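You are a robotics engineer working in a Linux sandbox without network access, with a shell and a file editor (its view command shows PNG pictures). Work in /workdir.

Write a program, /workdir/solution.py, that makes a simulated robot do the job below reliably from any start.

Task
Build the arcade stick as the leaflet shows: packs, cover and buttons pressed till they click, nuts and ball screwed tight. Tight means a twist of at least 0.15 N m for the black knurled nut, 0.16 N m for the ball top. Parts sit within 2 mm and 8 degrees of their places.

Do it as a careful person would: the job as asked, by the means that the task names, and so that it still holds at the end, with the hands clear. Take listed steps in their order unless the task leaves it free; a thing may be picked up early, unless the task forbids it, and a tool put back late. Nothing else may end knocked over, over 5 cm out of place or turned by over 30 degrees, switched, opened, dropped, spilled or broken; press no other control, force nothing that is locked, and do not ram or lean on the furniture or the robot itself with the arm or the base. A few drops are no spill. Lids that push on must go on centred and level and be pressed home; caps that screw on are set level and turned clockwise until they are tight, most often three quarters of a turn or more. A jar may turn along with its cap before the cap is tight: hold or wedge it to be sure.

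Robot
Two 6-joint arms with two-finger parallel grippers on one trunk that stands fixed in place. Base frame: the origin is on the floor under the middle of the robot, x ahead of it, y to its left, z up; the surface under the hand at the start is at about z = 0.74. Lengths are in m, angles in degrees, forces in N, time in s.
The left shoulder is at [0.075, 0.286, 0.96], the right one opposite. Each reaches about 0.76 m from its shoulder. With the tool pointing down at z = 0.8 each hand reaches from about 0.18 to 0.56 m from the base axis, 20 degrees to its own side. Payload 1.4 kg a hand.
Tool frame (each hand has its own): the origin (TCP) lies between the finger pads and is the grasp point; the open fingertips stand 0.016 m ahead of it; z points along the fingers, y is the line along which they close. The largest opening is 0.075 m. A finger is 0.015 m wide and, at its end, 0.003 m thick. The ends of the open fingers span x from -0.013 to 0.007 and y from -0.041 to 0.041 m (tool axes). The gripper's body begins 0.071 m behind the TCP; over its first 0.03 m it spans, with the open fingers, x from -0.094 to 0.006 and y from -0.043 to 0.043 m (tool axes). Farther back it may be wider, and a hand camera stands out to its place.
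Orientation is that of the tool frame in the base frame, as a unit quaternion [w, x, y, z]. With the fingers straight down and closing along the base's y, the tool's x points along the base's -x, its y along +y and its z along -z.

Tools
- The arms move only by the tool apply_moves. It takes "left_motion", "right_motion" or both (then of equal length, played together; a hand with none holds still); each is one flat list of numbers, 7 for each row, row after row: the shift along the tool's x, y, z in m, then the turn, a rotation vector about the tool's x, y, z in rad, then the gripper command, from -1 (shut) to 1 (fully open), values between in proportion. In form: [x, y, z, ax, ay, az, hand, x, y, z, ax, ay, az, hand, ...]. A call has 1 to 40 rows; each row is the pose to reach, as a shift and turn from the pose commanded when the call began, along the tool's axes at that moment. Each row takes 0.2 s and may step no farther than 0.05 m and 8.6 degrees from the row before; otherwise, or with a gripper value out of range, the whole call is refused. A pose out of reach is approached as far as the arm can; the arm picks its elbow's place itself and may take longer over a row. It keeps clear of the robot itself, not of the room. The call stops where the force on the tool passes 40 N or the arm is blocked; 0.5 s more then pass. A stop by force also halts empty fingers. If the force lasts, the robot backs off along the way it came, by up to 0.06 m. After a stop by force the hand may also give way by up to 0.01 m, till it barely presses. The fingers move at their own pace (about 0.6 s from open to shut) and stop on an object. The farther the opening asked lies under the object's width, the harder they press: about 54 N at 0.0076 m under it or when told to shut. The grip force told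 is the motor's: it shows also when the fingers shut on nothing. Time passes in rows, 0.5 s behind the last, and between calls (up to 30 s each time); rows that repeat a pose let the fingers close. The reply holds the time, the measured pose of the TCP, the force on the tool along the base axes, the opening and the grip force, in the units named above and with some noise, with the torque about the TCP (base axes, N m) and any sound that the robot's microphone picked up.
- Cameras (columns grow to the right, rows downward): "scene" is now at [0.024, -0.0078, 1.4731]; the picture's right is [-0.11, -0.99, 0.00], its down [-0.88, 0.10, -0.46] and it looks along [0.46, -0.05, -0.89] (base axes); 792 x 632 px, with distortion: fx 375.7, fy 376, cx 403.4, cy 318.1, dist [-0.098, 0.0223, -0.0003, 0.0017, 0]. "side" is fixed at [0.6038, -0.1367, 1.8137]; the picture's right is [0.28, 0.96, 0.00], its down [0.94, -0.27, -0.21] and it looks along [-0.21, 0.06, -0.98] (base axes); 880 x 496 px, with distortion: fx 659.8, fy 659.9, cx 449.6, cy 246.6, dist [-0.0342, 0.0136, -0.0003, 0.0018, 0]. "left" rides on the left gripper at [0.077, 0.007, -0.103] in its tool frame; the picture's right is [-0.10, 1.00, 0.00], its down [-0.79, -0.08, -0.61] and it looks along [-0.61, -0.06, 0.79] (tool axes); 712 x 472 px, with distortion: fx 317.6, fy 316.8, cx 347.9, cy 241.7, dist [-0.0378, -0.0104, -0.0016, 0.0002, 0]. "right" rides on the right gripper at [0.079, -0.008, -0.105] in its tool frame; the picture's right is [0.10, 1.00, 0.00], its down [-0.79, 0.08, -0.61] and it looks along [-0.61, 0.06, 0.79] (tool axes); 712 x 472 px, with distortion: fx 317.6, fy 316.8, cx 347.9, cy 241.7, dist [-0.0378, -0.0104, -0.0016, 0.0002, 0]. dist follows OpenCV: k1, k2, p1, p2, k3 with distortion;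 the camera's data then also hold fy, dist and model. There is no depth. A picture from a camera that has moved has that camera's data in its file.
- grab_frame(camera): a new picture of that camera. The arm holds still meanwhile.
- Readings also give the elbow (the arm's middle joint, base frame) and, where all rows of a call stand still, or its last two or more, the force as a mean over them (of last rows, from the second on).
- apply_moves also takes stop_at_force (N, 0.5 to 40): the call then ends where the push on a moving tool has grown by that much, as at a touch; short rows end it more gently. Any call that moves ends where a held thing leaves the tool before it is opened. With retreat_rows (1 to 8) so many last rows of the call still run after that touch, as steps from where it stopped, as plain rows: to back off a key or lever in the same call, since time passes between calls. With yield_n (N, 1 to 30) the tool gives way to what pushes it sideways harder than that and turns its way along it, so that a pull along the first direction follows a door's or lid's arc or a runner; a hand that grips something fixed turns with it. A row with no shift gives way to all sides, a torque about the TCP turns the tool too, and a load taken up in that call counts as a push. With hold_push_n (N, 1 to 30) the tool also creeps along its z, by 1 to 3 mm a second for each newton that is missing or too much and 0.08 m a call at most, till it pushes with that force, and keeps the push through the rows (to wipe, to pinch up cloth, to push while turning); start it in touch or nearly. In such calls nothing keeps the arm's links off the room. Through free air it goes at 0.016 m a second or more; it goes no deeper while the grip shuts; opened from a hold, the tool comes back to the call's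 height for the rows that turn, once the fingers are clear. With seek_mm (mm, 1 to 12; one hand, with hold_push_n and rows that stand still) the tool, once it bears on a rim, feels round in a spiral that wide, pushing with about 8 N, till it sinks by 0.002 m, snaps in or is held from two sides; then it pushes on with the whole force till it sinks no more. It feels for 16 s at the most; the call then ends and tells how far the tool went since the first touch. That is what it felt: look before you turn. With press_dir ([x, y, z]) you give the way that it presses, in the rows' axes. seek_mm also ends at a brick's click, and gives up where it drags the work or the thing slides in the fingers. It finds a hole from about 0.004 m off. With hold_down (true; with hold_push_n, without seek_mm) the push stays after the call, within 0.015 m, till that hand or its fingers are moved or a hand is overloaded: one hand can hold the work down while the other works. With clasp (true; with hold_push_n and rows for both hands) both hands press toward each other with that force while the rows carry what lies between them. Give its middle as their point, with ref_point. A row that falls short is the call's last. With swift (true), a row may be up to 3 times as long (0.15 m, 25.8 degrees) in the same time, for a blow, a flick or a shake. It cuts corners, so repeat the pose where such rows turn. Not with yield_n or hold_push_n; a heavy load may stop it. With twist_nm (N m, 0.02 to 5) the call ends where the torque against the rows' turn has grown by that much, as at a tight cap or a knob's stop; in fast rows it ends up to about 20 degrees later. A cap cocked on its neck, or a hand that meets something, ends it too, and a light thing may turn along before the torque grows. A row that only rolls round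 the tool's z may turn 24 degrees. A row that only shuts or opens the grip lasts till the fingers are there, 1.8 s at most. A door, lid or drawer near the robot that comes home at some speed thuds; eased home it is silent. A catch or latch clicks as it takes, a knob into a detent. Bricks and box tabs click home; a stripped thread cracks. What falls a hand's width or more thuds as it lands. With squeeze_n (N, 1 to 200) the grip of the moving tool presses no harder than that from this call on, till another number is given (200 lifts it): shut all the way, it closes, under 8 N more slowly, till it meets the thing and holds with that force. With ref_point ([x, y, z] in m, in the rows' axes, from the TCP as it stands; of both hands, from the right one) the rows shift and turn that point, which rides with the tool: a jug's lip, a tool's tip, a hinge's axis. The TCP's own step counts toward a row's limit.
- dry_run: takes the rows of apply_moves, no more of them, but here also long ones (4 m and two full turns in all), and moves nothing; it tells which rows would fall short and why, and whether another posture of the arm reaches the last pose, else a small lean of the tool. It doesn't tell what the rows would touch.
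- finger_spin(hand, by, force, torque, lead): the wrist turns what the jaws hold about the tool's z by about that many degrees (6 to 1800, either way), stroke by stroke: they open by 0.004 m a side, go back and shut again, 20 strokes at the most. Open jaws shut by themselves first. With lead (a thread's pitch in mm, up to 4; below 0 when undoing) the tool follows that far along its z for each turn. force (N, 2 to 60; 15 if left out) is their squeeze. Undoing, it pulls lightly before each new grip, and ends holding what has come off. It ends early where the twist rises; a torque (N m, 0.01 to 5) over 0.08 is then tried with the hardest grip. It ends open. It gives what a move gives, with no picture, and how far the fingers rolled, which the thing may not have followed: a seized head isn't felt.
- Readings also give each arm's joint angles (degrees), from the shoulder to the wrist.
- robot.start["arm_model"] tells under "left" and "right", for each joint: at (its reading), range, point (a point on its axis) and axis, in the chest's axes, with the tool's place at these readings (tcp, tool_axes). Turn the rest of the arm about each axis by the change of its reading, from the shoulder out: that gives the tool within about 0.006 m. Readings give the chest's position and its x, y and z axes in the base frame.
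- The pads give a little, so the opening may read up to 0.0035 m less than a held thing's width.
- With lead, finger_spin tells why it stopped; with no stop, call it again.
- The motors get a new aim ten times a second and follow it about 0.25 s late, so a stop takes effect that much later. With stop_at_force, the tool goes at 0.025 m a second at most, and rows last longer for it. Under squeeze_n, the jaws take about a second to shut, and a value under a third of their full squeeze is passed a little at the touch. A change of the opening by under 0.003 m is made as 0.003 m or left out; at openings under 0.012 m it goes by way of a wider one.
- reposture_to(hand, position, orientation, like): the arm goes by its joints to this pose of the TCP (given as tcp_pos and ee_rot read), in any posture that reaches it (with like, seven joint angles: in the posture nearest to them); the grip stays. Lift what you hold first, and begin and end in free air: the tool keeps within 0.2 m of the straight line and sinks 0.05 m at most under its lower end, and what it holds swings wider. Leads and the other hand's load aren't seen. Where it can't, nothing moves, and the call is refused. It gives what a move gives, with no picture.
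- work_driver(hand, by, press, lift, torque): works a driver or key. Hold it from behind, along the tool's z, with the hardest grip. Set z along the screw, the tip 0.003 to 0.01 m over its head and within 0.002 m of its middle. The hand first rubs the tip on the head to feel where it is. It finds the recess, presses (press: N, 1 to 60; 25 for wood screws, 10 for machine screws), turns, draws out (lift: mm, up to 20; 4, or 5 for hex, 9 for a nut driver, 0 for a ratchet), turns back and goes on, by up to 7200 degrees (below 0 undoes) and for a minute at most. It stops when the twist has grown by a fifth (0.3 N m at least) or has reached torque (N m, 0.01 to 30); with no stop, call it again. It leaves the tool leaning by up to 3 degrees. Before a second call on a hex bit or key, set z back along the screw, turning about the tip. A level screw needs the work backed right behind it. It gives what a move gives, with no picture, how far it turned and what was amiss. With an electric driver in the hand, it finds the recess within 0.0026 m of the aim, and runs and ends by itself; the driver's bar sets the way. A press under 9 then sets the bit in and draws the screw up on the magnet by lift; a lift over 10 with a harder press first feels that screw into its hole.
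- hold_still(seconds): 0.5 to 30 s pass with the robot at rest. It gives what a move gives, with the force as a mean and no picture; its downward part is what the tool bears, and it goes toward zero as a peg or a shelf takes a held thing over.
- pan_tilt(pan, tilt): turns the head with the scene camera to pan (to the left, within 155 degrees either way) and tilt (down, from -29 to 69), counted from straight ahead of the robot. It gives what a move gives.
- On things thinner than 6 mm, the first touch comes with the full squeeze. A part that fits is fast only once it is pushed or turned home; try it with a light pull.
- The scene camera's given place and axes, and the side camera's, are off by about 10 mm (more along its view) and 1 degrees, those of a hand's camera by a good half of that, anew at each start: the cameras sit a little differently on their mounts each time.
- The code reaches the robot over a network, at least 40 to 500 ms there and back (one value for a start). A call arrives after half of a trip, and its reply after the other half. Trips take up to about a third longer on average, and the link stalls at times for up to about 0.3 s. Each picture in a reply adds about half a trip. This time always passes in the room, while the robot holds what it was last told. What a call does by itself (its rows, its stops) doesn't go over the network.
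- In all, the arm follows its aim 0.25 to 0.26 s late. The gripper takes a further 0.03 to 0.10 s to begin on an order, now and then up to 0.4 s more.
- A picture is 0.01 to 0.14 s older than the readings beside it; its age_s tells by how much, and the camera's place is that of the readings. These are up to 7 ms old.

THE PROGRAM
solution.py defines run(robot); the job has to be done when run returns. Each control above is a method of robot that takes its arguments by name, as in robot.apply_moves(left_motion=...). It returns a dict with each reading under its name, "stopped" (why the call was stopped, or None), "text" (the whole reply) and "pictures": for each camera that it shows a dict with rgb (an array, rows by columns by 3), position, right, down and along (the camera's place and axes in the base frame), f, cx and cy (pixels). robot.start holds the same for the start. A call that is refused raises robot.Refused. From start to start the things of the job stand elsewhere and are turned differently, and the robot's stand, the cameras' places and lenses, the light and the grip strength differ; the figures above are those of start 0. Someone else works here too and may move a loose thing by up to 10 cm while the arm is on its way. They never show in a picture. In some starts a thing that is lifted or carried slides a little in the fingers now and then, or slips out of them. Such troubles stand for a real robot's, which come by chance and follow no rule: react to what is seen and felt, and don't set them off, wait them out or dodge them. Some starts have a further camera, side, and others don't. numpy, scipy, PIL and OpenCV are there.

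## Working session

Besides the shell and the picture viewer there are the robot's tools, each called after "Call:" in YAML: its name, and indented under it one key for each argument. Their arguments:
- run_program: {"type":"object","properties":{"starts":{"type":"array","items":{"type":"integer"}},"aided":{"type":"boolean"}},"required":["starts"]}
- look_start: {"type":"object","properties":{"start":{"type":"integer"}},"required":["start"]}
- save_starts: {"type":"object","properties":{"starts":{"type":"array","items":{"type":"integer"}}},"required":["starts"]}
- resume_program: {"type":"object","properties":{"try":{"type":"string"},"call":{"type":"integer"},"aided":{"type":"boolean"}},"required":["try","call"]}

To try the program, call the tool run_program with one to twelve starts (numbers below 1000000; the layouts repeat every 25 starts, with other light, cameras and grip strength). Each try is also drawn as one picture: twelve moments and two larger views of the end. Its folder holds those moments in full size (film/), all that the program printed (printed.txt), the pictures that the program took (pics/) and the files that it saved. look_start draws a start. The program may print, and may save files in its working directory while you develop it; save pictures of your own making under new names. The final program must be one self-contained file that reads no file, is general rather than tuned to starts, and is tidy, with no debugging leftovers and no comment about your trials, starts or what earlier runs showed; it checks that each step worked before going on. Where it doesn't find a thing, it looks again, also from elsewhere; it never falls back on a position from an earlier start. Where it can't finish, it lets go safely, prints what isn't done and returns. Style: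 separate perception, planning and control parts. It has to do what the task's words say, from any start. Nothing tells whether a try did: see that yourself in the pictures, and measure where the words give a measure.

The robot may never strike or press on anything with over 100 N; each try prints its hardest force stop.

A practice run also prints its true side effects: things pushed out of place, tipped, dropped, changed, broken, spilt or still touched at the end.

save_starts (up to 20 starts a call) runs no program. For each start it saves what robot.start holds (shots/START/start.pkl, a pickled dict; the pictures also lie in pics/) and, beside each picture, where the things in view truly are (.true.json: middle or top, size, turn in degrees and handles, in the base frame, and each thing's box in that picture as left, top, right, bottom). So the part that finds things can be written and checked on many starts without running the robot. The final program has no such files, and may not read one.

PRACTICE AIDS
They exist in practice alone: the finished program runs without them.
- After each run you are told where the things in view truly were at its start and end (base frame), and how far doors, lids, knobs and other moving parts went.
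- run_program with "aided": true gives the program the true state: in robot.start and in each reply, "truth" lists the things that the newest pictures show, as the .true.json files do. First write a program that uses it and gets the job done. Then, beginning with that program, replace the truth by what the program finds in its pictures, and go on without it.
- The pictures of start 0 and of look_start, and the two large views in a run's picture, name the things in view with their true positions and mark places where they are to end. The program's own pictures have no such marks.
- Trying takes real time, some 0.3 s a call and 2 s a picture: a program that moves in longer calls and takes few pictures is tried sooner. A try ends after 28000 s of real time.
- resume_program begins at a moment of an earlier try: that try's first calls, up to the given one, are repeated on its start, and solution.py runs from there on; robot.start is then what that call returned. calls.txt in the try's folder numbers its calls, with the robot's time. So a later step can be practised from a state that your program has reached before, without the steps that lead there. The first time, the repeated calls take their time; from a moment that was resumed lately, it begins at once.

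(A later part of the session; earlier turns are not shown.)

```bash
cd /workdir; cat src/k_scout.py src/l_job.py; cat dev/devhead.py dev/logonly.py dev/build.py dev/lib.py
```

```text
# ======================================================================================================================
# The job: finding the case and the parts
# ======================================================================================================================

HEAD_POSES = [(0, 58), (15, 52), (-15, 52), (0, 66)]
CLOSE_VIEW, WIDE_VIEW = 0.17, 0.26


class Crew:
    """The two hands. One works while the other keeps out of its way."""

    def __init__(self, robot, world):
        self.hands = {name: Hand(robot, name, world) for name in SIDES}
        self.planners = {name: hand.planner for name, hand in self.hands.items()}

    def use(self, name):
        for other in self.hands.values():
            if other.name != name:
                other.park()
        return self.hands.get(name)

    def park(self):
        self.use(None)

    def recover(self):
        for hand in self.hands.values():
            if not hand.is_parked():
                hand.recover()

    def other(self, hand):
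        return next(other for other in self.hands.values() if other is not hand)

    def holder(self):
        return next((hand for hand in self.hands.values() if hand.part is not None), None)

    def best(self, propose, what):
        """The hand that has the better proposal, and its pose."""
        choice = min((propose(hand) for hand in self.hands.values()), key=cost_of)
        if not np.isfinite(choice.cost):
            raise Mishap(f"no hand can {what}")
        return self.use(choice.hand), choice.tool


class Scout:
    """Keeps the world up to date: it takes pictures where they are needed."""

    def __init__(self, robot, world, crew):
        self.robot, self.world, self.crew = robot, world, crew
        self.head_poses = itertools.cycle(HEAD_POSES)

    def scene_picture(self):
        """A picture of the whole bench, with its camera placed by the case. The first one tells where the case is."""
        self.crew.park()
        for pan, tilt in itertools.islice(self.head_poses, len(HEAD_POSES)):
            self.robot.pan_tilt(pan=pan, tilt=tilt)
            picture = Picture(self.robot.grab_frame(camera="scene")["pictures"]["scene"])
            guess = search_case(picture, picture.free, shift(0.475, 0, CASE_TOP), 0.25, range(-6, 7, 3))
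            fit = fit_pose(CASE_FACE, [(picture, picture.free)], guess, belief(15, 1), reaches=(3, 2, 2))
            say("case", place_of(fit.frame) / MM, "support %.2f" % fit.support)  # dev
            if self.world.case is None and fit.support > 0.4:
                yaw = np.arctan2(fit.frame[1, 0], fit.frame[0, 0]) / DEG
                self.world.set_case(shift(*place_of(fit.frame)[:2], CASE_TOP) @ turn(Z, yaw))
                note("case", case=self.world.case)  # dev
            if self.world.case is not None and gap(fit.frame, self.world.case)[0] < 0.05:
                picture.camera = self.world.case @ inverse(fit.frame) @ picture.camera
                note("scene", picture=picture)  # dev
                return picture
        raise Mishap("the case was not found")

    def survey(self):
        """Finds the case and the parts roughly, and calibrates each arm on the case."""
        find_parts(self.world, self.scene_picture(), self.world.lacking(self.world.parts), 0.15)
        for name in SIDES:
            hand = self.crew.use(name)
            for posture in hand.planner.practice_views(hand.arm.joints, 6):
                hand.go_by_joints(posture)
                hand.look()
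            if len(hand.calibration.sightings) < 4:
                raise Mishap(f"the {name} hand's camera did not find the case")

    def view(self, target, distance=CLOSE_VIEW, slant=28, avoid=(), but=None):
        hand, tool = self.crew.best(lambda hand: hand.planner.viewpoint(target, hand.arm.joints, distance, slant, Z, avoid, but),
                                    "look there")
        hand.go(tool, FULL_OPENING)
        return hand.look()

    def examine(self, picture, part):
        """Brings a loose part and its neighbours up to date from a close view; tells whether the part is there."""
        overview = Overview(self.world, picture)
        there = identify(overview, part)
        for other in self.world.loose_parts():
            if other is not part and not other.views and other in self.world.parts and shows_well(picture, other, part):
                if not identify(overview, other) and other.support < 0.4:
                    self.world.parts.remove(other)
        return there

    def inspect(self, part):
        """Looks at a loose part from close by, and again from elsewhere unless it plainly stands there."""
        part.views, eyes, misses = [], [], 0
        while misses < 2 and len(part.views) < 2:
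            picture = self.view(place_of(part.frame), avoid=eyes, but=part)
            eyes.append(picture.eye)
            if not self.examine(picture, part):
                misses += 1
            elif self.world.stands_plainly(part):
                break
        if not part.views:
            self.world.blanks.append((part.kind, place_of(part.frame)))
            self.world.lose(part)

    def confirmed(self, kind, seat):
        """Inspects the loose parts that may be of this kind, till one is."""
        while True:
            candidates = [part for part in self.world.loose_parts()
                          if part.kind is kind or not part.views and part.kind in self.world.lookalikes(kind)]
            if not candidates:
                return None
            part = min(candidates, key=lambda part: (part.kind is not kind, part.setbacks, gap(part.frame, seat)[0]))
            self.inspect(part)
            if part.views and part.kind is kind:
                return part

    def search_pictures(self, kind):
        """Pictures of where such a part was last, of the whole bench, and of each stretch of it from close by."""
        last_places = [self.world.last_places.pop(kind)] if kind in self.world.last_places else []
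        yield from self.wide_views(last_places)
        yield self.scene_picture(), 0.15
        yield from self.wide_views(self.world.stretches())

    def wide_views(self, places):
        for place in places:
            try:
                yield self.view(np.r_[place[:2], self.world.floor(place)], WIDE_VIEW, 10), 0.3
            except Mishap:
                self.crew.recover()

    def locate(self, kind, seat):
        """A loose part of this kind that has just been seen from close by."""
        part, pictures = self.confirmed(kind, seat), self.search_pictures(kind)
        while part is None:
            picture, least_score = next(pictures, (None, None))
            if picture is None:
                self.world.forget_loose_parts()
                raise Mishap(f"no {kind.name} was found")
            find_parts(self.world, picture, self.world.lacking(self.world.parts), least_score)
            part = self.confirmed(kind, seat)
        return part

    def show(self, hand):
        """Shows the held ball to the other hand's camera to find its bore; tells whether it was found."""
        viewer, part = self.crew.other(hand), hand.part
        for _ in range(3):
            showing = hand.planner.showing_pose(hand.in_hand, hand.arm.joints, hand.spheres())
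            if showing.tool is None:
                break
            hand.go(showing.tool)
            part.frame, self.world.raised_hands[hand.name] = hand.load, hand.tool
            view = viewer.planner.viewpoint(place_of(part.frame), viewer.arm.joints, 0.2, 20, -axis_of(part.frame))
            if view.tool is None:
                break
            viewer.go(view.tool, FULL_OPENING)
            picture = viewer.look()
            in_front = [hull for hull in hand.hulls()
                        if norm(hull.mean(0) - picture.eye) < norm(place_of(part.frame) - picture.eye) - 8 * MM]
            found = find_bore(part, picture, picture.without(in_front, 4), 10 * MM)
            hand.in_hand = pose((inverse(hand.tool) @ part.frame)[:3, :3], place_of(hand.in_hand))
            viewer.park()
            if found:
                return True
        return False
# ======================================================================================================================
# The job: building
# ======================================================================================================================

ATTEMPTS = 8
NUDGES = np.array([(0, 0, 0), (0, 0, 0), (1, 0, 0), (-1, 0, 0), (0, 1, 0), (0, -1, 0)]) * 0.8 * MM
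SEATED_WITHIN = 2.5 * MM


class Builder:
    def __init__(self, robot):
        self.robot, self.world = robot, World()
        self.crew = Crew(robot, self.world)
        self.scout = Scout(robot, self.world, self.crew)
        self.mounted = {}

    def route(self, part, step):
        return Route(self.world, self.crew.planners, part, step)

    # Getting a part into the hand -------------------------------------------------------------------------------------

    def take(self, part, route):
        """Hovers over the part and looks at it afresh till the grasp stands; gives the hand that took it, and the grasp."""
        kind, grasp = part.kind, route.grasp()
        for _ in range(4):
            if grasp is None:
                break
            hand = self.crew.use(grasp.hand)
            say("take", kind.name, grasp.hand, "cost %.1f" % grasp.cost, "lean %.0f" % angle_between(axis_of(grasp.tool), -Z), "width", grasp.width, "skew", grasp.skew)  # dev
            hand.go(grasp.tool, grasp.opening, over=HOVER)
            if not self.scout.examine(hand.look(), part) or part.kind is not kind:
                raise Mishap(f"the {kind.name} is no longer where it was")
            planned, grasp = grasp, route.grasp(favoured=grasp)
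            if grasp is not None and grasp.is_like(planned):
                hand.pick(part, grasp)
                return hand, grasp
        part.setbacks += 1
        raise Mishap(f"no hand can take the {kind.name}")

    def set_down(self, hand, route):
        choice = route.to_station(hand.name, inverse(hand.in_hand), hand.width)
        if not np.isfinite(choice.cost):
            choice = route.to_mat(hand.name, hand.spheres(hand.width + 2 * RELEASE_GAP))
        if not np.isfinite(choice.cost):
            raise Mishap(f"there is no room to set the {hand.part.kind.name} down")
        say("set down", place_of(choice.tool) / MM, "cost %.1f" % choice.cost, "lean %.0f" % angle_between(axis_of(choice.tool), -Z), "tilt %.0f" % angle_between(axis_of(choice.tool @ hand.in_hand), Z))  # dev
        hand.go(choice.tool, over=0.025)
        hand.glide(moved(choice.tool, -3 * MM * Z), step=4 * MM)
        hand.let_go("loose", hand.load)
        hand.rise()

    def empty_hands(self):
        hand = self.crew.holder()
        if hand is not None:
            self.crew.use(hand.name)
            self.set_down(hand, self.route(hand.part, next(step for step in LEAFLET_STEPS if step.kind is hand.part.kind)))

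    def fetch(self, step):
        """Gets a part for the step into a hand that can put it on its seat, if need be by way of the mat."""
        for _ in range(5):
            part = self.scout.locate(step.kind, self.world.case @ step.seat)
            route = self.route(part, step)
            hand, grasp = self.take(part, route)
            hand.check_hold()
            if not grasp.skew and (step.kind is not BALL or self.scout.show(hand)):
                held = hand.name, inverse(hand.in_hand), hand.width
                cost = route.to_seat(*held).cost
                if cost < REGRASP_COST or cost < route.to_station(*held).cost:
                    return hand, route
            self.set_down(hand, route)
        raise Mishap(f"the {step.kind.name} could not be turned the right way")

    # Putting it on its seat -------------------------------------------------------------------------------------------

    def hover(self, hand, route, step):
        """Brings the part over its seat and sees how it sits in the fingers; gives the pose that it is to come down to."""
        for _ in range(3):
            choice = route.to_seat(hand.name, inverse(hand.in_hand), hand.width)
            if not np.isfinite(choice.cost):
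                break
            frame = moved(choice.tool @ hand.in_hand, -step.let_go * Z)
            say("hover", "cost %.1f" % choice.cost, "lean %.0f" % angle_between(axis_of(choice.tool), -Z))  # dev
            hand.go(choice.tool, over=step.entry - step.let_go + 0.016)
            if hand.check_hold():
                return frame
        raise Mishap(f"the {step.kind.name} has slid in the fingers")

    def insert(self, hand, step, frame):
        """Lowers the held part into its seat; tells whether it went in."""
        fastening, heights, clicks = step.fastening, step.stages(), hand.arm.clicks
        for top, bottom in zip(heights, heights[1:]):
            hand.lower(frame, top, bottom)
            stuck = offset_of(hand.load, frame)[2] > max(bottom, step.let_go) + 3.5 * MM
            say("lowered", "to %.1f" % (bottom / MM), offset_of(hand.load, frame) / PU, hand.arm.reply[hand.name + "_wrist_force"])  # dev
            if stuck and not (fastening and fastening.while_held):
                return False
        if isinstance(fastening, Thread):
            hand.wind(hand.planner.first_stroke(hand.part, moved(frame, step.let_go * Z), hand.in_hand, hand.width + 2 * RELEASE_GAP))
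            return hand.is_held_down()
        if isinstance(fastening, Snap):
            hand.part.is_fast = hand.arm.clicks > clicks or fastening.while_held and hand.push(fastening.force)
            return hand.part.is_fast or not fastening.while_held
        return True

    def mount(self, step):
        hand, route = self.fetch(step)
        for nudge in NUDGES:
            frame = self.hover(hand, route, step)
            if self.insert(hand, step, moved(frame, nudge)):
                self.mounted[step], hand.part.turned = hand.part, 0.0
                hand.let_go("mounted", self.world.case @ step.seat)
                hand.rise(HOVER + step.entry / 2)
                return
            hand.rise(step.entry + 0.016 - offset_of(hand.load, frame)[2])
        raise Mishap(f"the {step.kind.name} did not go in")

    # Making it fast ---------------------------------------------------------------------------------------------------

    def press(self, part, step):
        """Presses on the part with the shut fingertips till it clicks."""
        hand, tool = self.crew.best(lambda hand: hand.planner.pressing_pose(part, hand.arm.joints), f"press the {part.kind.name}")
        say("press", hand.name, "lean %.0f" % angle_between(axis_of(tool), -Z))  # dev
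        hand.go(tool, 0, over=step.let_go + 9 * MM, settle=True)
        hand.glide(moved(tool, (step.let_go - 9 * MM) * Z), step=4 * MM)
        part.is_fast = hand.push(step.fastening.force)
        hand.rise()

    def screw(self, part, thread):
        """Turns the part down its thread, stroke by stroke, till the twist has risen and stays up."""
        hand, tools = self.crew.best(lambda hand: hand.planner.best_stroke(part, thread), f"turn the {part.kind.name}")
        opening, twists = thread.width * MM + 2 * STROKE_GAP, []
        say("screw", hand.name, "sweep", STROKE_STEP * (len(tools) - 1), "lean %.0f" % angle_between(axis_of(tools[0]), -Z))  # dev
        hand.go(tools[0], opening, over=0.045)
        hand.look()
        hand.glide(moved(tools[0], 0.025 * Z), tools[0], settle=True)
        while not part.is_fast and part.turned < 2 * thread.length:
            twists.append(hand.stroke(tools, thread))
            part.turned += STROKE_STEP * (len(tools) - 1)
            part.is_fast = part.turned > thread.length + 200 and min(twists[-2:]) > np.median(twists[:5]) + thread.tight
            watch(hand, part)  # dev
        hand.grip(opening)
        hand.rise(0.045)

    def is_seated(self, part):
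        """Looks whether the part lies on its seat, and from elsewhere if that is not plain."""
        eyes = []
        for _ in range(2):
            picture = self.scout.view(place_of(part.frame), slant=45, avoid=eyes, but=part)
            eyes.append(picture.eye)
            if height_on_seat(picture, part) < SEATED_WITHIN:
                return True
        return False

    def carry_out(self, step):
        """Does one step of the leaflet, or what is left of it after a mishap."""
        self.empty_hands()
        if step not in self.mounted:
            self.mount(step)
        part = self.mounted[step]
        if isinstance(step.fastening, Thread):
            self.screw(part, step.fastening)
        for _ in range(3):
            if isinstance(step.fastening, Snap) and not part.is_fast:
                self.press(part, step)
        if not (isinstance(step.fastening, Snap) and part.is_fast or self.is_seated(part)):
            part.state, part.is_fast = "loose", False
            del self.mounted[step]
            raise Mishap(f"the {part.kind.name} is not on its seat")

    def persist(self, action, *arguments):
        """Takes an action up again after each mishap; tells whether it got done."""
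        for _ in range(ATTEMPTS):
            try:
                action(*arguments)
                return True
            except (Mishap, self.robot.Refused) as mishap:
                print(f"mishap: {mishap}")
                say("MISHAP", mishap)  # dev
                self.crew.recover()
        return False

    def build(self):
        steps = list(LEAFLET_STEPS)
        if self.persist(self.scout.survey):
            while steps and self.persist(self.carry_out, steps[0]):
                steps.pop(0)
        self.persist(self.empty_hands)
        self.persist(self.crew.park)
        print("not done: " + ", ".join(step.kind.name for step in steps) if steps else "The arcade stick is built.")


def run(robot):
    Builder(robot).build()
import os,pickle,time,re,traceback,sys
np.set_printoptions(precision=2,suppress=True,linewidth=190)
NOW=[0]; LOG=[]; NCALL=[0]; TRUTH=[None]
def note(tag,**kw):
    if 'picture' in kw:
        p=kw.pop('picture'); kw.update(camera=p.camera,told=p.told,tool=getattr(p,'tool',None)); p.number=NCALL[0]
    LOG.append(dict(tag=tag,call=NCALL[0],cpu=time.process_time(),**kw))
    if tag=='say': 
        with open('say.txt','a') as f: f.write('%d %.0fs %s\n'%(NCALL[0],NOW[0],kw['text']))
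def say(*a): note('say',text=' '.join(str(x) for x in a))
def dump(): pickle.dump(LOG,open('log.pkl','wb'))
class Counted:
    def __init__(s,r): s.r=r; s.start=r.start; s.Refused=r.Refused
    def __getattr__(s,n):
        def f(**kw):
            NCALL[0]+=1; r=getattr(s.r,n)(**kw); NOW[0]=r.get('t',NOW[0])
            if 'truth' in r and n=='grab_frame': LOG.append(dict(tag='truth',call=NCALL[0],truth=r['truth'])); TRUTH[0]=r['truth']
            extra=[l for l in r.get('text','').split('\n') if not re.match(r'(t:|stops so far|left_|right_|chest|head |(left|right) joints allow)',l)]
            if n!='grab_frame' and (extra or r.get('stopped')): say('   >>',n,r.get('stopped'),' | '.join(e for e in extra if not r.get('stopped') or r['stopped'] not in e)[:400])
            return r
        return f
PU=np.array([MM]*3+[DEG]*3)
START=int(re.search(r'start(\d+)',os.getcwd()).group(1)) if 'start' in os.getcwd() else 0
NAMES={'lever':LEVER,'sleeve':SLEEVE,'washer':WASHER,'battery':BATTERY,'encoder':ENCODER,'cover':COVER,'nut':NUT,'ball':BALL,**{c+' button':k for c,k in BUTTONS.items()}}
def kind_of(n): return ([k for s,k in NAMES.items() if s in n]+[None])[0]
def tell(part):
    if TRUTH[0]: say('  truth',[(t['centre'],t['yaw'],t['tilt']) for t in TRUTH[0] if kind_of(t['name']) is part.kind and norm(np.array(t['centre'])-place_of(part.frame))<.04])
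def watch(hand,part):
    if TRUTH[0] and part.turned>1700: hand.robot.grab_frame(camera=hand.name); NOPIC.append(NCALL[0]); note('extra'); tell(part)
NOPIC=[]
_carry=Builder.carry_out
def carry_out(s,step):
    say('=====',LEAFLET_STEPS.index(step),step.kind.name,'cpu %.0f'%time.process_time()); dump(); _carry(s,step); say('  done',step.kind.name,'fast',s.mounted[step].is_fast)
Builder.carry_out=carry_out
_persist=Builder.persist
def persist(s,action,*a):
    try: ok=_persist(s,action,*a)
    except Exception: traceback.print_exc(); say('CRASH',traceback.format_exc()); s.crew.recover(); ok=False
    if not ok: say('GAVE UP',action.__name__)
    return ok or bool(a)
Builder.persist=persist
def main(robot): Builder(robot).build()
def run(robot):
    robot=Counted(robot)
    try: main(robot)
    except Exception: traceback.print_exc(); say('CRASH',traceback.format_exc())
    say('END cpu %.0f'%time.process_time()); dump()
_seated=Builder.is_seated
def is_seated(s,part):
    ok=_seated(s,part); say('SEATED' if ok else 'NOT SEATED',part.kind.name); tell(part); return True
Builder.is_seated=is_seated
ATTEMPTS=4
import glob,sys
# usage: build.py [final | extra files...]
src=''.join(open(f).read() for f in sorted(glob.glob('/workdir/src/[a-z]_*.py')))
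if sys.argv[1:]==['final']:
    src=''.join(l for l in src.splitlines(True) if not l.rstrip().endswith('# dev'))
else:
    src+='\n'+open('/workdir/dev/devhead.py').read()+''.join('\n'+open(f).read() for f in sys.argv[1:])
open('/workdir/solution.py','w').write(src.rstrip()+'\n'); compile(src,'solution.py','exec'); print(len(src.splitlines()),'lines')
import glob,pickle,time,sys,json
for f in sorted(glob.glob('/workdir/src/[a-h]_*.py')): exec(compile(open(f).read(),f,'exec'))
NOTES=[]
def note(tag,**kw): NOTES.append(dict(tag=tag,**kw))
PU=np.array([MM]*3+[DEG]*3); LOUD=[0]
def say(*a):
    if LOUD[0]: print(*a)
np.set_printoptions(precision=2,suppress=True,linewidth=190)
def quaternion_pose(place,w): return pose(Rotation.from_quat(np.roll(w,-1)).as_matrix(),place)
def overlay(pic,items,centre=None,half=60,sc=4,free=None):
    c=pic.project(place_of(items[0][1]) if centre is None else centre); x0,y0=np.round(c).astype(int)-half
    im=(255*(pic.rgb/255.)**.7).astype(np.uint8)
    if free is not None: im=np.where(free[...,None]>0,im,im//2+np.uint8([0,0,60]))
    im=cv2.warpAffine(im[...,::-1].copy(),np.array([[sc,0,-x0*sc],[0,sc,-y0*sc]],float),(int(2*half*sc),)*2,flags=cv2.INTER_CUBIC)
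    for sh,fr in items:
        e,_,px,ac=pic.edge_lines(sh,fr)
        for u,k in zip(px,e['sort']): cv2.circle(im,tuple(np.round((u-[x0,y0])*sc).astype(int).tolist()),1,(255,0,255) if k==MARK else (255,255,0),-1)
    return im
def montage(ims,cols,out='v/a.png',labels=None):
    h=max(i.shape[0] for i in ims); w=max(i.shape[1] for i in ims); M=np.zeros(((len(ims)+cols-1)//cols*h,cols*w,3),np.uint8)
    for k,im in enumerate(ims):
        if labels: im=cv2.putText(im.copy(),str(labels[k]),(3,14),0,0.45,(0,255,255),1)
        M[k//cols*h:k//cols*h+im.shape[0],k%cols*w:k%cols*w+im.shape[1]]=im
    cv2.imwrite(out,M)
class Run:
    def __init__(s,d):
        s.d=d if '/' in d else glob.glob('/workdir/runs/'+d+'*')[0]; s.L=pickle.load(open(s.d+'/log.pkl','rb'))
        s.files=sorted((f for f in glob.glob(s.d+'/pics/*.png') if not f.split('/')[-1].startswith('000')),key=lambda f:int(f.split('/')[-1].split('_')[0]))
        s.looks=[l for l in s.L if l['tag'] in('look','extra')]; s.truths={l['call']:l['truth'] for l in s.L if l['tag']=='truth'}; hf=[f for f in s.files if 'scene' not in f and 'side' not in f]
        for l,f in zip(s.looks,hf): l['file']=f
        s.looks=[l for l in s.looks if l['tag']=='look']; s.by={l['call']:l for l in s.looks}; s.scenes=[f for f in s.files if 'scene' in f]
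    def raw(s,f):
        j=json.load(open(f[:-4]+'.json')); j['rgb']=cv2.imread(f)[...,::-1]; return Picture(j)
    def pic(s,call):
        l=s.by[min(s.by,key=lambda c:abs(c-call))]; p=s.raw(l['file']); p.camera=l['camera']; p.tool=l['tool']; p.call=p.number=l['call']; p.hand=l['hand']
        p.free=p.without([carry(p.tool,x) for x in hand_hulls(l['opening'])],3); return p
    def fit(s,call): return [l for l in s.L if l['tag']=='fit' and l['call']==call][-1]
KINDS={k.name:k for k in (BATTERY,ENCODER,COVER,LEVER,NUT,SLEEVE,WASHER,BALL,*BUTTONS.values())}
TR=pickle.load(open('/workdir/dev/truth.pkl','rb'))
NAMES={'lever':LEVER,'sleeve':SLEEVE,'washer':WASHER,'battery':BATTERY,'encoder':ENCODER,'cover':COVER,'nut':NUT,'ball':BALL,**{c+' button':k for c,k in BUTTONS.items()}}
def kind_of(n): return [k for s,k in NAMES.items() if s in n][0]
DATA=sorted(glob.glob('/workdir/runs/01[124]_start*'))
def dataset(d):
    r=Run(d); r.s=int(d.split('start')[-1])%25; r.W=W=World(); W.set_case([l for l in r.L if l['tag']=='case'][0]['case']); T=TR[r.s]
    w=[t for t in T if 'washer' in t['name']][0]['centre']; M=W.case@inverse(shift(w[0]+.066,w[1]-.255,CASE_TOP))
    r.truth=[(kind_of(t['name']),carry(M,np.array(t['centre'])),t) for t in T]
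    r.scene=p=r.raw(r.scenes[0]); g=search_case(p,p.free,W.case,.04,[0]); f=fit_pose(CASE_FACE,[(p,p.free)],g,belief(15,1),reaches=(3,2,2)); p.camera=W.case@inverse(f.frame)@p.camera
    return r
def to_mine(r):
    W=[l for l in r.L if l['tag']=='case'][0]['case']; s=int(r.d.split('start')[-1])%25; w=[t for t in TR[s] if 'washer' in t['name']][0]['centre']
    return W@inverse(shift(w[0]+.066,w[1]-.255,CASE_TOP))
MOVED={'350':283,'354':594,'355':214,'356':163}
```

```bash
cd /workdir; cat dev/brief.py dev/f.sh; python3 dev/brief.py 014 | cut -c1-220 | head -220
```

```text
import sys,glob,re
for d in sorted(glob.glob('/workdir/runs/'+sys.argv[1]+'*')):
    out=[]; cur=None
    for l in open(d+'/say.txt'):
        p=l.split()
        if '=====' in l:
            if cur!=p[3]: cur=p[3]; out.append(' |%s@%s'%(cur,p[1][:-1]))
        elif 'MISHAP' in l:
            m=l.split('MISHAP')[1]
            out.append(' '+next((v for k,v in [('left the tool','H'),('did not go in','I'),('slid','S'),('no hand can take','T'),('missed','M'),('no longer','W'),('was found','F'),('right way','R'),('has left','L'),('not on its seat','N')] if k in m),'['+m.strip()[:40]+']'))
        elif 'GAVE' in l: out.append(' XX')
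        elif 'CRASH' in l: out.append(' CRASH')
        elif 'NOT SEATED' in l: out.append(' ns')
        elif 'END' in l: out.append(' END@'+p[1])
    print(d.split('start')[-1],''.join(out))
# usage: f.sh RUN FROM TO
awk -v a=$2 -v b=$3 '$1>=a && $1<=b' $(ls -d /workdir/runs/*_start$1 | tail -1)/say.txt | cut -c1-150 | sed 's/stopped in row \([0-9]*\).*left the tool.*/HELD LEFT \1/; s/identify \(.*\) -> \1/id \1/; s/  */ /g'
350  |0@51 |1@122 |2@188 |3@253 |4@294 H H H H XX |5@489 M W M ns |6@914 ns |7@972 T I M I XX |8@1189 I H ns |9@1730 I I S I XX |10@2039 I S I I XX |11@2374 I I I I XX |12@2676 I I I I XX |13@3126 I I I I XX |14@3476 I T
351  |0@41 |1@79 |2@107 |3@153 |4@187 H H H H XX |5@427 |6@574 I |7@718 |8@751 H H H H XX |9@942 |10@1016 I |11@1207 |12@1291 |13@1329 |14@1405 |15@1441 |16@1519 |17@1556 |18@1604 |19@1646 END@1703s
352  |0@48 |1@141 |2@173 F F F W XX |3@626 |4@664 T |5@898 T |6@1168 |7@1217 |8@1259 H H H H XX |9@1473 S T S T XX |10@1801 |11@1885 S S T T XX |12@2535 |13@2591 T |14@2703 T |15@2966 |16@3012 |17@3071 |18@3137 |19@3244 
353  |0@47 |1@89 W |2@135 W W F W XX |3@399 |4@483 ns |5@660 |6@837 |7@924 |8@969 |9@1152 |10@1204 |11@1242 |12@1281 |13@1325 |14@1368 |15@1423 |16@1470 I |17@1623 |18@1674 |19@1718 M END@1930s
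354  |0@48 |1@130 |2@165 W |3@263 |4@316 ns |5@496 I I M H XX |6@919 I I I |7@1447 |8@1491 ns |9@1787 S R R R XX |10@2396 I I I I XX |11@2937 R R R T XX |12@3577 S T T T XX |13@4019 R T H R XX |14@4504 I S R I XX |15@498
355  |0@49 |1@84 |2@116 |3@162 |4@199 H H H H XX |5@420 ns |6@627 S |7@710 I I T M XX |8@894 I I I I XX |9@1516 I I I I XX |10@1880 I I I I XX |11@2347 I I I I XX |12@2683 I I I I XX |13@3021 I I I I XX |14@3396 I I I M 
356  |0@44 |1@84 |2@112 |3@153 |4@187 H H H H XX |5@369 I I I I XX |6@842 ns |7@952 I T M M XX |8@1073 I I I I XX |9@1744 I T S W XX |10@1949 ns |11@2096 I |12@2265 |13@2321 |14@2361 |15@2399 |16@2455 |17@2491 |18@2533 M
357  |0@41 |1@78 |2@117 |3@161 |4@199 H |5@440 T |6@673 F ns |7@877 T |8@929 H H H H XX |9@1216 T I T R XX |10@1592 R T T R XX |11@2069 T W T T XX |12@2371 M M M T XX |13@2568 T M R R XX |14@2966 I I I R XX |15@3556 T R 
358  |0@51 |1@137 |2@210 I W W W XX |3@380 L |4@450 |5@676 |6@835 T I I ns |7@1316 |8@1367 F H |9@1759 T W T S XX |10@2103 T T R T XX |11@2523 T T T W XX |12@2759 T T T |13@2925 |14@2968 |15@3028 |16@3079 |17@3134 |18@31
359  |0@45 |1@79 |2@106 |3@143 |4@175 T H H H XX |5@351 T T T T XX |6@434 |7@475 T |8@526 H H H H XX |9@812 I I T I XX |10@1106 I I I I XX |11@1421 I I I I XX |12@1729 |13@1830 I |14@1977 M I I I XX |15@2226 M I T I XX |
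360  |0@44 |1@78 |2@128 |3@193 |4@239 T T T T XX |5@367 T T T |6@735 ns |7@779 |8@831 H H H H XX |9@1017 S I |10@1204 |11@1245 S |12@1350 |13@1406 |14@1454 |15@1526 |16@1584 M |17@1679 |18@1754 H |19@1841 END@1887s
361  |0@47 |1@88 |2@119 |3@160 |4@193 H H H H XX |5@451 H H H H XX |6@704 S S |7@837 T |8@891 T T T T XX |9@923 T T |10@1009 T R R R XX |11@1444 I R |12@1858 |13@1904 |14@1984 R R R R XX |15@2522 R T R R XX |16@3047 |17@
```

```bash
cd /workdir; cat /tmp/lf.py; cat dev/t_plan.py dev/fake.py dev/p2.sh dev/t_held.py dev/t_fits.py dev/t_case.py dev/t_find.py dev/t_id.py; ls runs | tail -30; ls runs/014_start351; du -sh runs
```

```text
exec(open('/workdir/dev/lib.py').read())
def sides(w=212,top=300):
    a=np.array([[0,w,5],[0,-w,5]])*MM; b=a+[0,0,top*MM-0.01]
    return Shape([],[edge_samples(a,b,6*MM,outward=np.array([Y,-Y]),tint=BRIGHT,sort=MARK)])
out=[]
for d in DATA:
    r=dataset(d); p=r.scene; F=r.W.case@LEAFLET_POSE; S=sides()
    e,_,px,ac=p.edge_lines(S,F); res=[]
    for side in (1,-1):
        sc=[]
        dys=np.arange(-30,31,1.)
        for dy in dys:
            e,pts,px,ac=p.edge_lines(S,F@shift(y=dy*MM)); m=(e['point'][:,1]*side>0)&(e['point'][:,2]<.09)
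            c=contrast_of(sample(p.light,px-ac),sample(p.light,px+ac),e['tint'])[m]; sc.append(np.median(c))
        res.append((dys[np.argmax(sc)],round(max(sc),2)))
    print(d[-3:],r.s,[(int(a),float(b)) for a,b in res],(place_of(r.W.case)[:2]/MM).round(),'%.1f'%(np.arctan2(r.W.case[1,0],r.W.case[0,0])/DEG))
exec(open('dev/lib.py').read()); exec(open('src/i_planning.py').read())
IDS=sum([pickle.load(open('dev/id%d.pkl'%i,'rb')) for i in (0,1)],[])
def truth_world(s,rng):
    T=TR[s]; w=[t for t in T if 'washer' in t['name']][0]['centre']; W=World(); W.set_case(shift(w[0]+.065,w[1]-.255,CASE_TOP))
    for t in T:
        k=kind_of(t['name']); yaw=t['yaw']+{BATTERY:180,ENCODER:180,LEVER:90}.get(k,0); fr=turn(Z,yaw); c=np.array(t['centre'])
        if t['tilt']>70 or k is BALL: fr=turn(Z,rng.uniform(0,360))@turn(Y,t['tilt'])
        elif t['tilt']>3:
            l=W.on_bench(c); d=np.r_[l[:2]-MAT_AREA[0],MAT_AREA[1]-l[:2]]; out=np.array([-X,-Y,X,Y])[d.argmin()]; fr=turn(np.cross(Z,out),t['tilt'])@fr
        for o in IDS:
            if o['s']==s and o['centre']==t['centre'] and o['ok'] and o['kind']==k.name and not (k is BALL and t['tilt']<50): fr=W.case@o['frame']; c=place_of(fr)
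        W.parts.append(Part(k,pose(fr[:3,:3],c)))
    return W
if __name__=='__main__':
  for s in (list(range(25)) if len(sys.argv)<4 else list(map(int,sys.argv[3:])))[int(sys.argv[1])::int(sys.argv[2])]:
    rng=np.random.default_rng(s); W=truth_world(s,rng); PL={h:Planner(W,Calibration(h,shift(.078,0,-.104))) for h in SIDES}; t0=time.time(); out=[]
    for p in PL.values(): p.calibration.terms[6:]=0; p.calibration.terms[18]=rng.normal()*.012
    for st in LEAFLET_STEPS:
        ps=[p for p in W.parts if p.kind is st.kind and p.state=='loose']
        if not ps: W.parts.append(Part(st.kind,W.case@st.seat,'mounted')); continue
        p=ps[0]; txt=st.kind.name.split()[-1 if st.kind in (NUT,SLEEVE,WASHER,COVER) else 0][:3]+':'; plain=True
        if min(pl.viewpoint(place_of(p.frame),PARKED,.17,28,but=p).cost for pl in PL.values())>6: txt+='BADVIEW '; plain=False
        for n in range(6):
            R=Route(W,PL,p,st); g=R.grasp()
            if g is not None and (g.skew or g.opening-g.width<.009): txt+='tight%d '%g.skew; plain=False; p.frame=about(place_of(p.frame),turn(Z,g.skew))@p.frame
            if g is None: txt+='NOGRASP(seat %s)'%[round(float(c.min()),1) for c in R.seat_costs.values()]; plain=False; break
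            G=inverse(p.frame)@g.tool; d=seat=R.to_seat(g.hand,G,g.width)
            if seat.cost>REGRASP_COST: d=min(seat,R.to_station(g.hand,G,g.width),key=cost_of)
            if not np.isfinite(d.cost): txt+='NODEST'; plain=False; break
            a,b=angle_between(axis_of(g.tool),-Z),angle_between(axis_of(d.tool),-Z); txt+=f"{g.hand[0].upper()}{a:.0f}>{b:.0f} "; plain&=n==0 and max(a,b)<25
            p.frame=d.tool@inverse(G)
            if d is seat:
                if st.kind is COVER: txt+='off%.0f tilt%.0f '%(G[0,3]/MM,angle_between(axis_of(p.frame),Z)); plain=False
                break
            p.frame=moved(p.frame,-1.5*MM*Z)
        if st.kind is BALL and g is not None:
            c=PL[g.hand].showing_pose(inverse(G),PARKED,hand_spheres(.035)); o=[h for h in SIDES if h!=g.hand][0]; W.raised_hands[g.hand]=c.tool; p.state='held'; fr=c.tool@inverse(G)
            v=PL[o].viewpoint(place_of(fr),PARKED,.2,20,-axis_of(fr)); W.raised_hands.clear(); txt+='show z%.2f %.0f '%(c.tool[2,3],angle_between(place_of(v.tool@shift(.078,0,-.104))-place_of(fr),-axis_of(fr))); plain=False
        p.frame=W.case@st.seat; p.state='mounted'
        if isinstance(st.fastening,Thread):
            c=min((pl.best_stroke(p,st.fastening) for pl in PL.values()),key=cost_of); txt+='['+c.hand[0]+('%d@%.0f]'%((len(c.tool)-1)*5,angle_between(axis_of(c.tool[0]),-Z)) if c.tool is not None else 'NONE]'); plain&=c.tool is not None and len(c.tool)>40
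        if isinstance(st.fastening,Snap) and not st.fastening.while_held:
            c=min((pl.pressing_pose(p,PARKED) for pl in PL.values()),key=cost_of); a=angle_between(axis_of(c.tool),-Z); txt+='p%.0f'%a+('' if np.isfinite(c.cost) else 'NONE'); plain&=a<25 and np.isfinite(c.cost)
        if not plain and (len(sys.argv)>3 or 'NO' in txt or 'tight' in txt or 'BAD' in txt or txt.count('>')>2): out.append(txt)
    print(s,'%.0fs'%(time.time()-t0),' '.join(out),flush=True)
# offline smoke test: perfect arm, blank pictures, perception replaced by the truth
import sys,os,pickle; start=int(sys.argv[1]); d=f'/tmp/fake_start{start}'; os.makedirs(d,exist_ok=True); src=open('/workdir/solution.py').read(); st=pickle.load(open(f'/workdir/shots/{start%25}/start.pkl','rb')); TR=pickle.load(open('/workdir/dev/truth.pkl','rb'))
os.chdir(d); open('say.txt','w').close(); exec(compile(src,'solution.py','exec'))
_t=open('/workdir/dev/t_plan.py').read(); exec(_t[_t.index('IDS='):_t.index("if __name__")].replace("'dev/","'/workdir/dev/"))
class Fake:
    class Refused(Exception): pass
    def __init__(s): s.start=st; s.t=0; s.q={h:np.delete(st[h+'_joint angles'],2) for h in SIDES}; s.w={h:.075 for h in SIDES}; s.width=0; s.extra=''
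    def reply(s):
        r=dict(t=s.t,stopped=None,text='t: 0'+s.extra)
        for h in SIDES:
            T=chain(h,s.q[h])[0]; r.update({h+'_joint angles':np.insert(s.q[h],2,0),h+'_tcp_pos':place_of(T),h+'_ee_rot':np.roll(Rotation.from_matrix(T[:3,:3]).as_quat(),1),h+'_gripper_width':s.w[h],h+'_grasp_force':0,h+'_wrist_force':[0,0,0],h+'_ft_torque':[0,0,0]})
        return r
    def apply_moves(s,left_motion=None,right_motion=None,**kw):
        for h,m in (('left',left_motion),('right',right_motion)):
            if m is None: continue
            m=np.reshape(m,(-1,7)); assert len(m)<=40 and np.isfinite(m).all() and abs(m[:,6]).max()<=1; T=np.concatenate([np.eye(4)[None],twist(m[:,:6])]); d,a=gap(T[:-1],T[1:]); k=3 if kw.get('swift') else 1; assert d.max()<=.05*k and a.max()<=8.6*k,(d.max(),a.max())
            q=solve_joints(h,chain(h,s.aim[h] if hasattr(s,'aim') else s.q[h])[0]@T[1:]); assert np.isfinite(q).all() and (q>JOINT_LIMITS[:,0]).all() and (q<JOINT_LIMITS[:,1]).all(),q
            if not hasattr(s,'aim'): s.aim=dict(s.q)
            s.aim[h]=q[-1]
            for x in q: s.q[h]=np.clip(s.q[h],x+SAG-FRICTION,x+SAG+FRICTION)
            w=(m[-1,6]+1)/2*.075; s.w[h]=w if w>0 else WIDTH[0]-.001; s.t+=.2*len(m)+.8
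        return s.reply()
    def reposture_to(s,hand,like,**kw): s.q[hand]=np.delete(like,2); getattr(s,'aim',{})[hand]=s.q[hand]; return s.reply()
    def pan_tilt(s,**kw): return s.reply()
    def grab_frame(s,camera): p=dict(st['pictures'][camera]); p['rgb']=p['rgb']*0+100; return dict(pictures={camera:p})
WIDTH=[0]; _pick=Hand.pick
def pick(s,part,g): WIDTH[0]=g.width; _pick(s,part,g)
Hand.pick=pick
def survey(s):
    W=truth_world(start%25,np.random.default_rng(start)); s.world.set_case(W.case); s.world.parts=W.parts; s.crew.park()
    for n in SIDES:
        h=s.crew.use(n)
        for q in h.planner.practice_views(h.arm.joints,6): h.go_by_joints(q)
Scout.survey=survey
def identify(o,part): part.views=part.views+[None]; part.frame=part.frame if part.kind is BALL or 3<angle_between(axis_of(part.frame),Z)<60 else o.resting(part.kind,levelled(part.kind,part.frame),place_of(part.frame)); return True
Overview=lambda w,p:w; find_bore=lambda *a:True; fit_held=lambda p,k,i:i; height_on_seat=lambda *a:0; fit_case=lambda *a:None; search_case=lambda p,f,g,*a:g
_push=Hand.push; Hand.push=lambda s,l:(_push(s,l),True)[1]; _hd=Hand.is_held_down; Hand.is_held_down=lambda s:(_hd(s),True)[1]
def scene_picture(s): raise Mishap('no scene')
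Scout.scene_picture=scene_picture
LEAFLET_STEPS[:]=LEAFLET_STEPS[:12]; run(Fake()); os.system('grep -A%s -E "MISHAP|CRASH|GAVE|END" say.txt | cut -c1-200'%(sys.argv[2] if len(sys.argv)>2 else 0))
export OMP_NUM_THREADS=1 OPENBLAS_NUM_THREADS=1; s=$1; shift; (python3 $s 0 2 "$@" > /tmp/o0 2>&1 & python3 $s 1 2 "$@" > /tmp/o1 2>&1; wait); sort -s -n -k1,1 /tmp/o0 /tmp/o1
exec(open('/workdir/dev/lib.py').read())
rows=[]
for d in sorted(glob.glob('/workdir/runs/'+sys.argv[1]+'*')):
    r=Run(d); truth={l['call']:l['truth'] for l in r.L if l['tag']=='truth'}; prev=-9; n=0
    for l in r.L:
        if l['tag']=='say' and l['text'].startswith('gripped'): n=0
        if l['tag']=='held':
            n+=1; k=KINDS[l['kind']]; T=[t for t in truth.get(l['number'],[]) if kind_of(t['name']) is k and norm(np.array(t['centre'])-place_of(l['frame']))<.04]
            if not T: continue
            t=T[0]; tb,ta=(angle_between(axis_of(f),Z) for f in (l['before'],l['frame'])); ch=gap(l['before'],l['frame'])
            if k is SLEEVE: tb,ta=min(tb,180-tb),min(ta,180-ta); t['tilt']=min(t['tilt'],180-t['tilt'])
            rows.append((d[-3:],l['number'],k.name,n,tb,ta,t['tilt'],ch[0]/MM,ch[1],l['evidence']))
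pickle.dump(rows,open('/tmp/held.pkl','wb'))
for name in sorted(set(r[2] for r in rows)):
    R=[r for r in rows if r[2]==name and r[3]<=2]; big=[r for r in R if r[8]>5]
    print(name,len(R),'big changes',len(big),'right',sum(abs(r[5]-r[6])<abs(r[4]-r[6]) for r in big),'| missed',[(r[0],r[1],round(r[5]),r[6]) for r in R if r[8]<=5 and abs(r[5]-r[6])>5 and name!='ball top'][:8])
    print('     ',[(r[0],r[1],round(r[4]),round(r[5]),r[6]) for r in big][:14])
exec(open('/workdir/dev/lib.py').read())
# list identify results near true parts: score, error
for d in sorted(glob.glob('/workdir/runs/'+sys.argv[1]+'*')):
    r=Run(d); M=to_mine(r); out=[]
    for l in r.L:
        if l['call']>MOVED.get(d[-3:],1e9): break
        if l['tag']=='fit' and sys.argv[2] in l['kind']:
            k=KINDS[l['kind']]; T=[t for t in r.truths.get(l['number'],[]) if kind_of(t['name']) is k and norm(np.array(t['centre'])-place_of(l['before']))<.035]
            if T:
                e=norm(carry(M,np.array(T[0]['centre']))-place_of(l['frame']))/MM; te=abs(angle_between(axis_of(l['frame']),Z)-T[0]['tilt'])
                if len(sys.argv)<4 or l['score']<float(sys.argv[3]) or e>4 or te>8 and k is not BALL: out.append('%d:%s%.2f/%d e%.0f t%.0f'%(l['number'],l['kind'][:2]+' ' if len(sys.argv)>3 else '',l['score'],l['views'],e,te))
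    print(d[-3:],'  '.join(out[:14]))
exec(open('/workdir/dev/lib.py').read())
for d in sorted(glob.glob('/workdir/runs/'+sys.argv[1]+'*')):
    r=Run(d); last=None; out=[]
    for l in r.L:
        if l['tag']=='truth':
            for t in l['truth']:
                if 'lever' in t['name'] and t['centre'][2]>.80 and t['centre'][2]<.808 or 'battery' in t['name'] and abs(t['centre'][2]-.799)<.002:
                    k=t['name'][:3]; v=np.r_[np.array(t['centre'][:2])*1000,t['yaw']]
                    last=last or {}
                    if k not in last or abs(v-last[k]).max()>1.9: out.append((l['call'],k,v)); last[k]=v
    print(d[-3:],' '.join('%d:%s%s'%(c,k,v.astype(int).tolist()) for c,k,v in out)[:900])
exec(open('dev/lib.py').read())
for d in DATA[int(sys.argv[1])::int(sys.argv[2])]:
    r=dataset(d); W=r.W; t0=time.time(); NOTES.clear(); wanted=[s.kind for s in LEAFLET_STEPS]; find_parts(W,r.scene,wanted,.15); out=[]
    for k,c,t in r.truth:
        ps=[p for p in W.parts if p.kind is k]; ds=[norm(place_of(p.frame)-c) for p in ps] or [1]; i=int(np.argmin(ds))
        if ds[i]>.01: out.append('MISS %s t%d d%.0f'%(k.name,t['tilt'],ds[i]/MM))
        elif k in(SLEEVE,COVER): out.append('%s %.2f'%(k.name[-6:],ps[i].support))
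    sl=[n for n in NOTES if SLEEVE.name in n['best']][0]['best'][SLEEVE.name]
    print(d[-3:],r.s,'%.1fs'%(time.time()-t0),len(W.parts),out,np.array([s for s,_ in sl]),flush=True)
exec(open('dev/lib.py').read())
OUT=[]
for d in DATA[int(sys.argv[1])::int(sys.argv[2])]:
    r=dataset(d); W=r.W; rng=np.random.default_rng(r.s); prev=None
    for l in r.L:
        if l['tag']!='target': continue
        k=KINDS[{'nut':'knurled nut','sleeve':'shaft sleeve'}.get(l['kind'],l['kind'])]; c=place_of(l['frame']); dd,kk,t=min(((norm(cc-c),kk,t) for kk,cc,t in r.truth if kk is k),key=lambda x:x[0]); real=dd<.005
        if not real or t['tilt']<4: continue
        p=r.pic(l['number']); NOTES.clear()
        if prev is None or norm(prev[0]-c)>1e-6: prev=(c,Part(k,pose(place=c+np.r_[rng.uniform(-.004,.004,2),0])))
        part=prev[1]; W.parts=[part]; ok=identify(Overview(W,p),part)
        OUT.append(dict(s=r.s,name=t['name'],centre=t['centre'],kind=part.kind.name,frame=inverse(W.case)@part.frame,ok=ok,views=len(part.views),tilt=angle_between(axis_of(part.frame),Z),ttilt=t['tilt'],err=(place_of(part.frame)-c)/MM,score=part.support,call=l['number']))
        o=OUT[-1]
        if not ok or part.kind is not k or len(part.views)>1 and (norm(o['err'])>4 or min(abs(o['tilt']-t['tilt']),abs(180-o['tilt']-t['tilt']))>8): print(r.s,l['number'],k.name,part.kind.name,ok,o['views'],'%.0f/%d'%(o['tilt'],t['tilt']),o['err'],'%.2f'%o['score'])
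pickle.dump(OUT,open('dev/id%s.pkl'%sys.argv[1],'wb'))
011_start337
012_start338
012_start339
012_start340
012_start341
012_start342
012_start343
012_start344
012_start345
012_start346
012_start347
012_start348
012_start349
013_start1
013_start2
013_start3
013_start5
013_start6
014_start350
014_start351
014_start352
014_start353
014_start354
014_start355
014_start356
014_start357
014_start358
014_start359
014_start360
014_start361
calls.txt
film
film.png
log.pkl
pics
printed.txt
say.txt
solution.py
3.3G	runs
```

```bash
cd /workdir; cat dev/t_aim.py dev/t_plays.py; grep -h "reposture" runs/014*/say.txt | cut -d' ' -f3- | cut -c1-200 | sort | uniq -c | sort -rn | head; grep -h ">>" runs/014*/say.txt | cut -d' ' -f3- | sed 's/[0-9.]\+/N/g' | cut -c1-260 | sort | uniq -c | sort -rn | head -30
```

```text
exec(open('/workdir/dev/lib.py').read())
SAG = np.array([0.0, 0.15, 0.08, 0.06, 0.0, 0.02])
for d in sorted(glob.glob('/workdir/runs/'+sys.argv[1]+'*')):
    r=Run(d); print(d[-3:])
    for hand in SIDES:
        last=np.zeros(6); n=0
        for l in r.L:
            if l['tag']=='find_aim' and l['hand']==hand and len(sys.argv)>2: print('   find_aim',l['call'],l['joints']-l['aims'][0])
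            if l['tag']=='play' and l['hand']==hand and len(l['aims'])>11 and not l['stopped']:
                a=l['aims'][-11:,:6]; dd=np.diff(a[:,0])
                if (dd[1:]*dd[:-1]<0).all() and abs(dd[-1])<.25:
                    e=l['joints']-a[-1]-SAG
                    if abs(e-last).max()>.55 and n<8: print('  ',hand,l['call'],e,l['joints'].round()); n+=1
                    last=e
exec(open('/workdir/dev/lib.py').read())
r=Run(sys.argv[1]); a,b=map(int,sys.argv[2:4])
for l in r.L:
    if l['tag'] in('play','find_aim') and a<=l['call']<=b:
        A=l['aims'][:,:6]; T=chain(l['hand'],A[-1])[0]; J=chain(l['hand'],l['joints'])[0]
        extra=[x for x in l['text'].split('\n') if 'allow' in x and l['hand'] in x]
        print(l['call'],l['tag'],l['hand'],len(A),'joints',l['joints'].round(0),'lag',(A[-1]-l['joints']).round(1),'min elbow %.0f'%A[:,2].min(),'w',A[:,3].min().round(),A[:,3].max().round(),(offset_of(T,J)[:3]/MM).round(1), extra if '-v' in sys.argv else '')
     97    >> apply_moves None heard: snap
     51    >> apply_moves stopped in row N (left hand): the held thing left the tool; the commanded pose is now the measured one 
      5    >> apply_moves stopped in row N (left hand): the arm was blocked; the commanded pose is now the measured one heard: snap
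      2    >> apply_moves stopped in row N (right hand): the held thing left the tool; the commanded pose is now the measured one 
      1    >> apply_moves stopped in row N (right hand): the arm was blocked; the commanded pose is now the measured one heard: snap
      1    >> apply_moves stopped in row N (right hand): the arm was blocked (hand on something outside); the commanded pose is now the measured one heard: snap
      1    >> apply_moves stopped in row N (left hand): the held thing left the tool; the commanded pose is now the measured one heard: thud
      1    >> apply_moves stopped in row N (left hand): the force on the tool passed its limit at N N (the readings are from after the stop); the commanded pose is now the measured one 
      1    >> apply_moves stopped in row N (left hand): the arm was blocked; the commanded pose is now the measured one 
      1    >> apply_moves stopped in row N (left hand): the arm was blocked (hand on something outside); the commanded pose is now the measured one heard: snap
      1    >> apply_moves None right hand out of reach, approached as far as the arm can: row N (row N: the arm is stretched; short by N m and N degrees)
      1    >> apply_moves None right hand out of reach, approached as far as the arm can: row N (row N: the arm can't take that pose from this posture; short by N m and N degrees)
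      1    >> apply_moves None left hand out of reach, approached as far as the arm can: row N (row N: the arm can't take that pose from this posture; short by N m and N degrees)
      1    >> apply_moves None heard: thud, thud
      1    >> apply_moves None heard: pop
```

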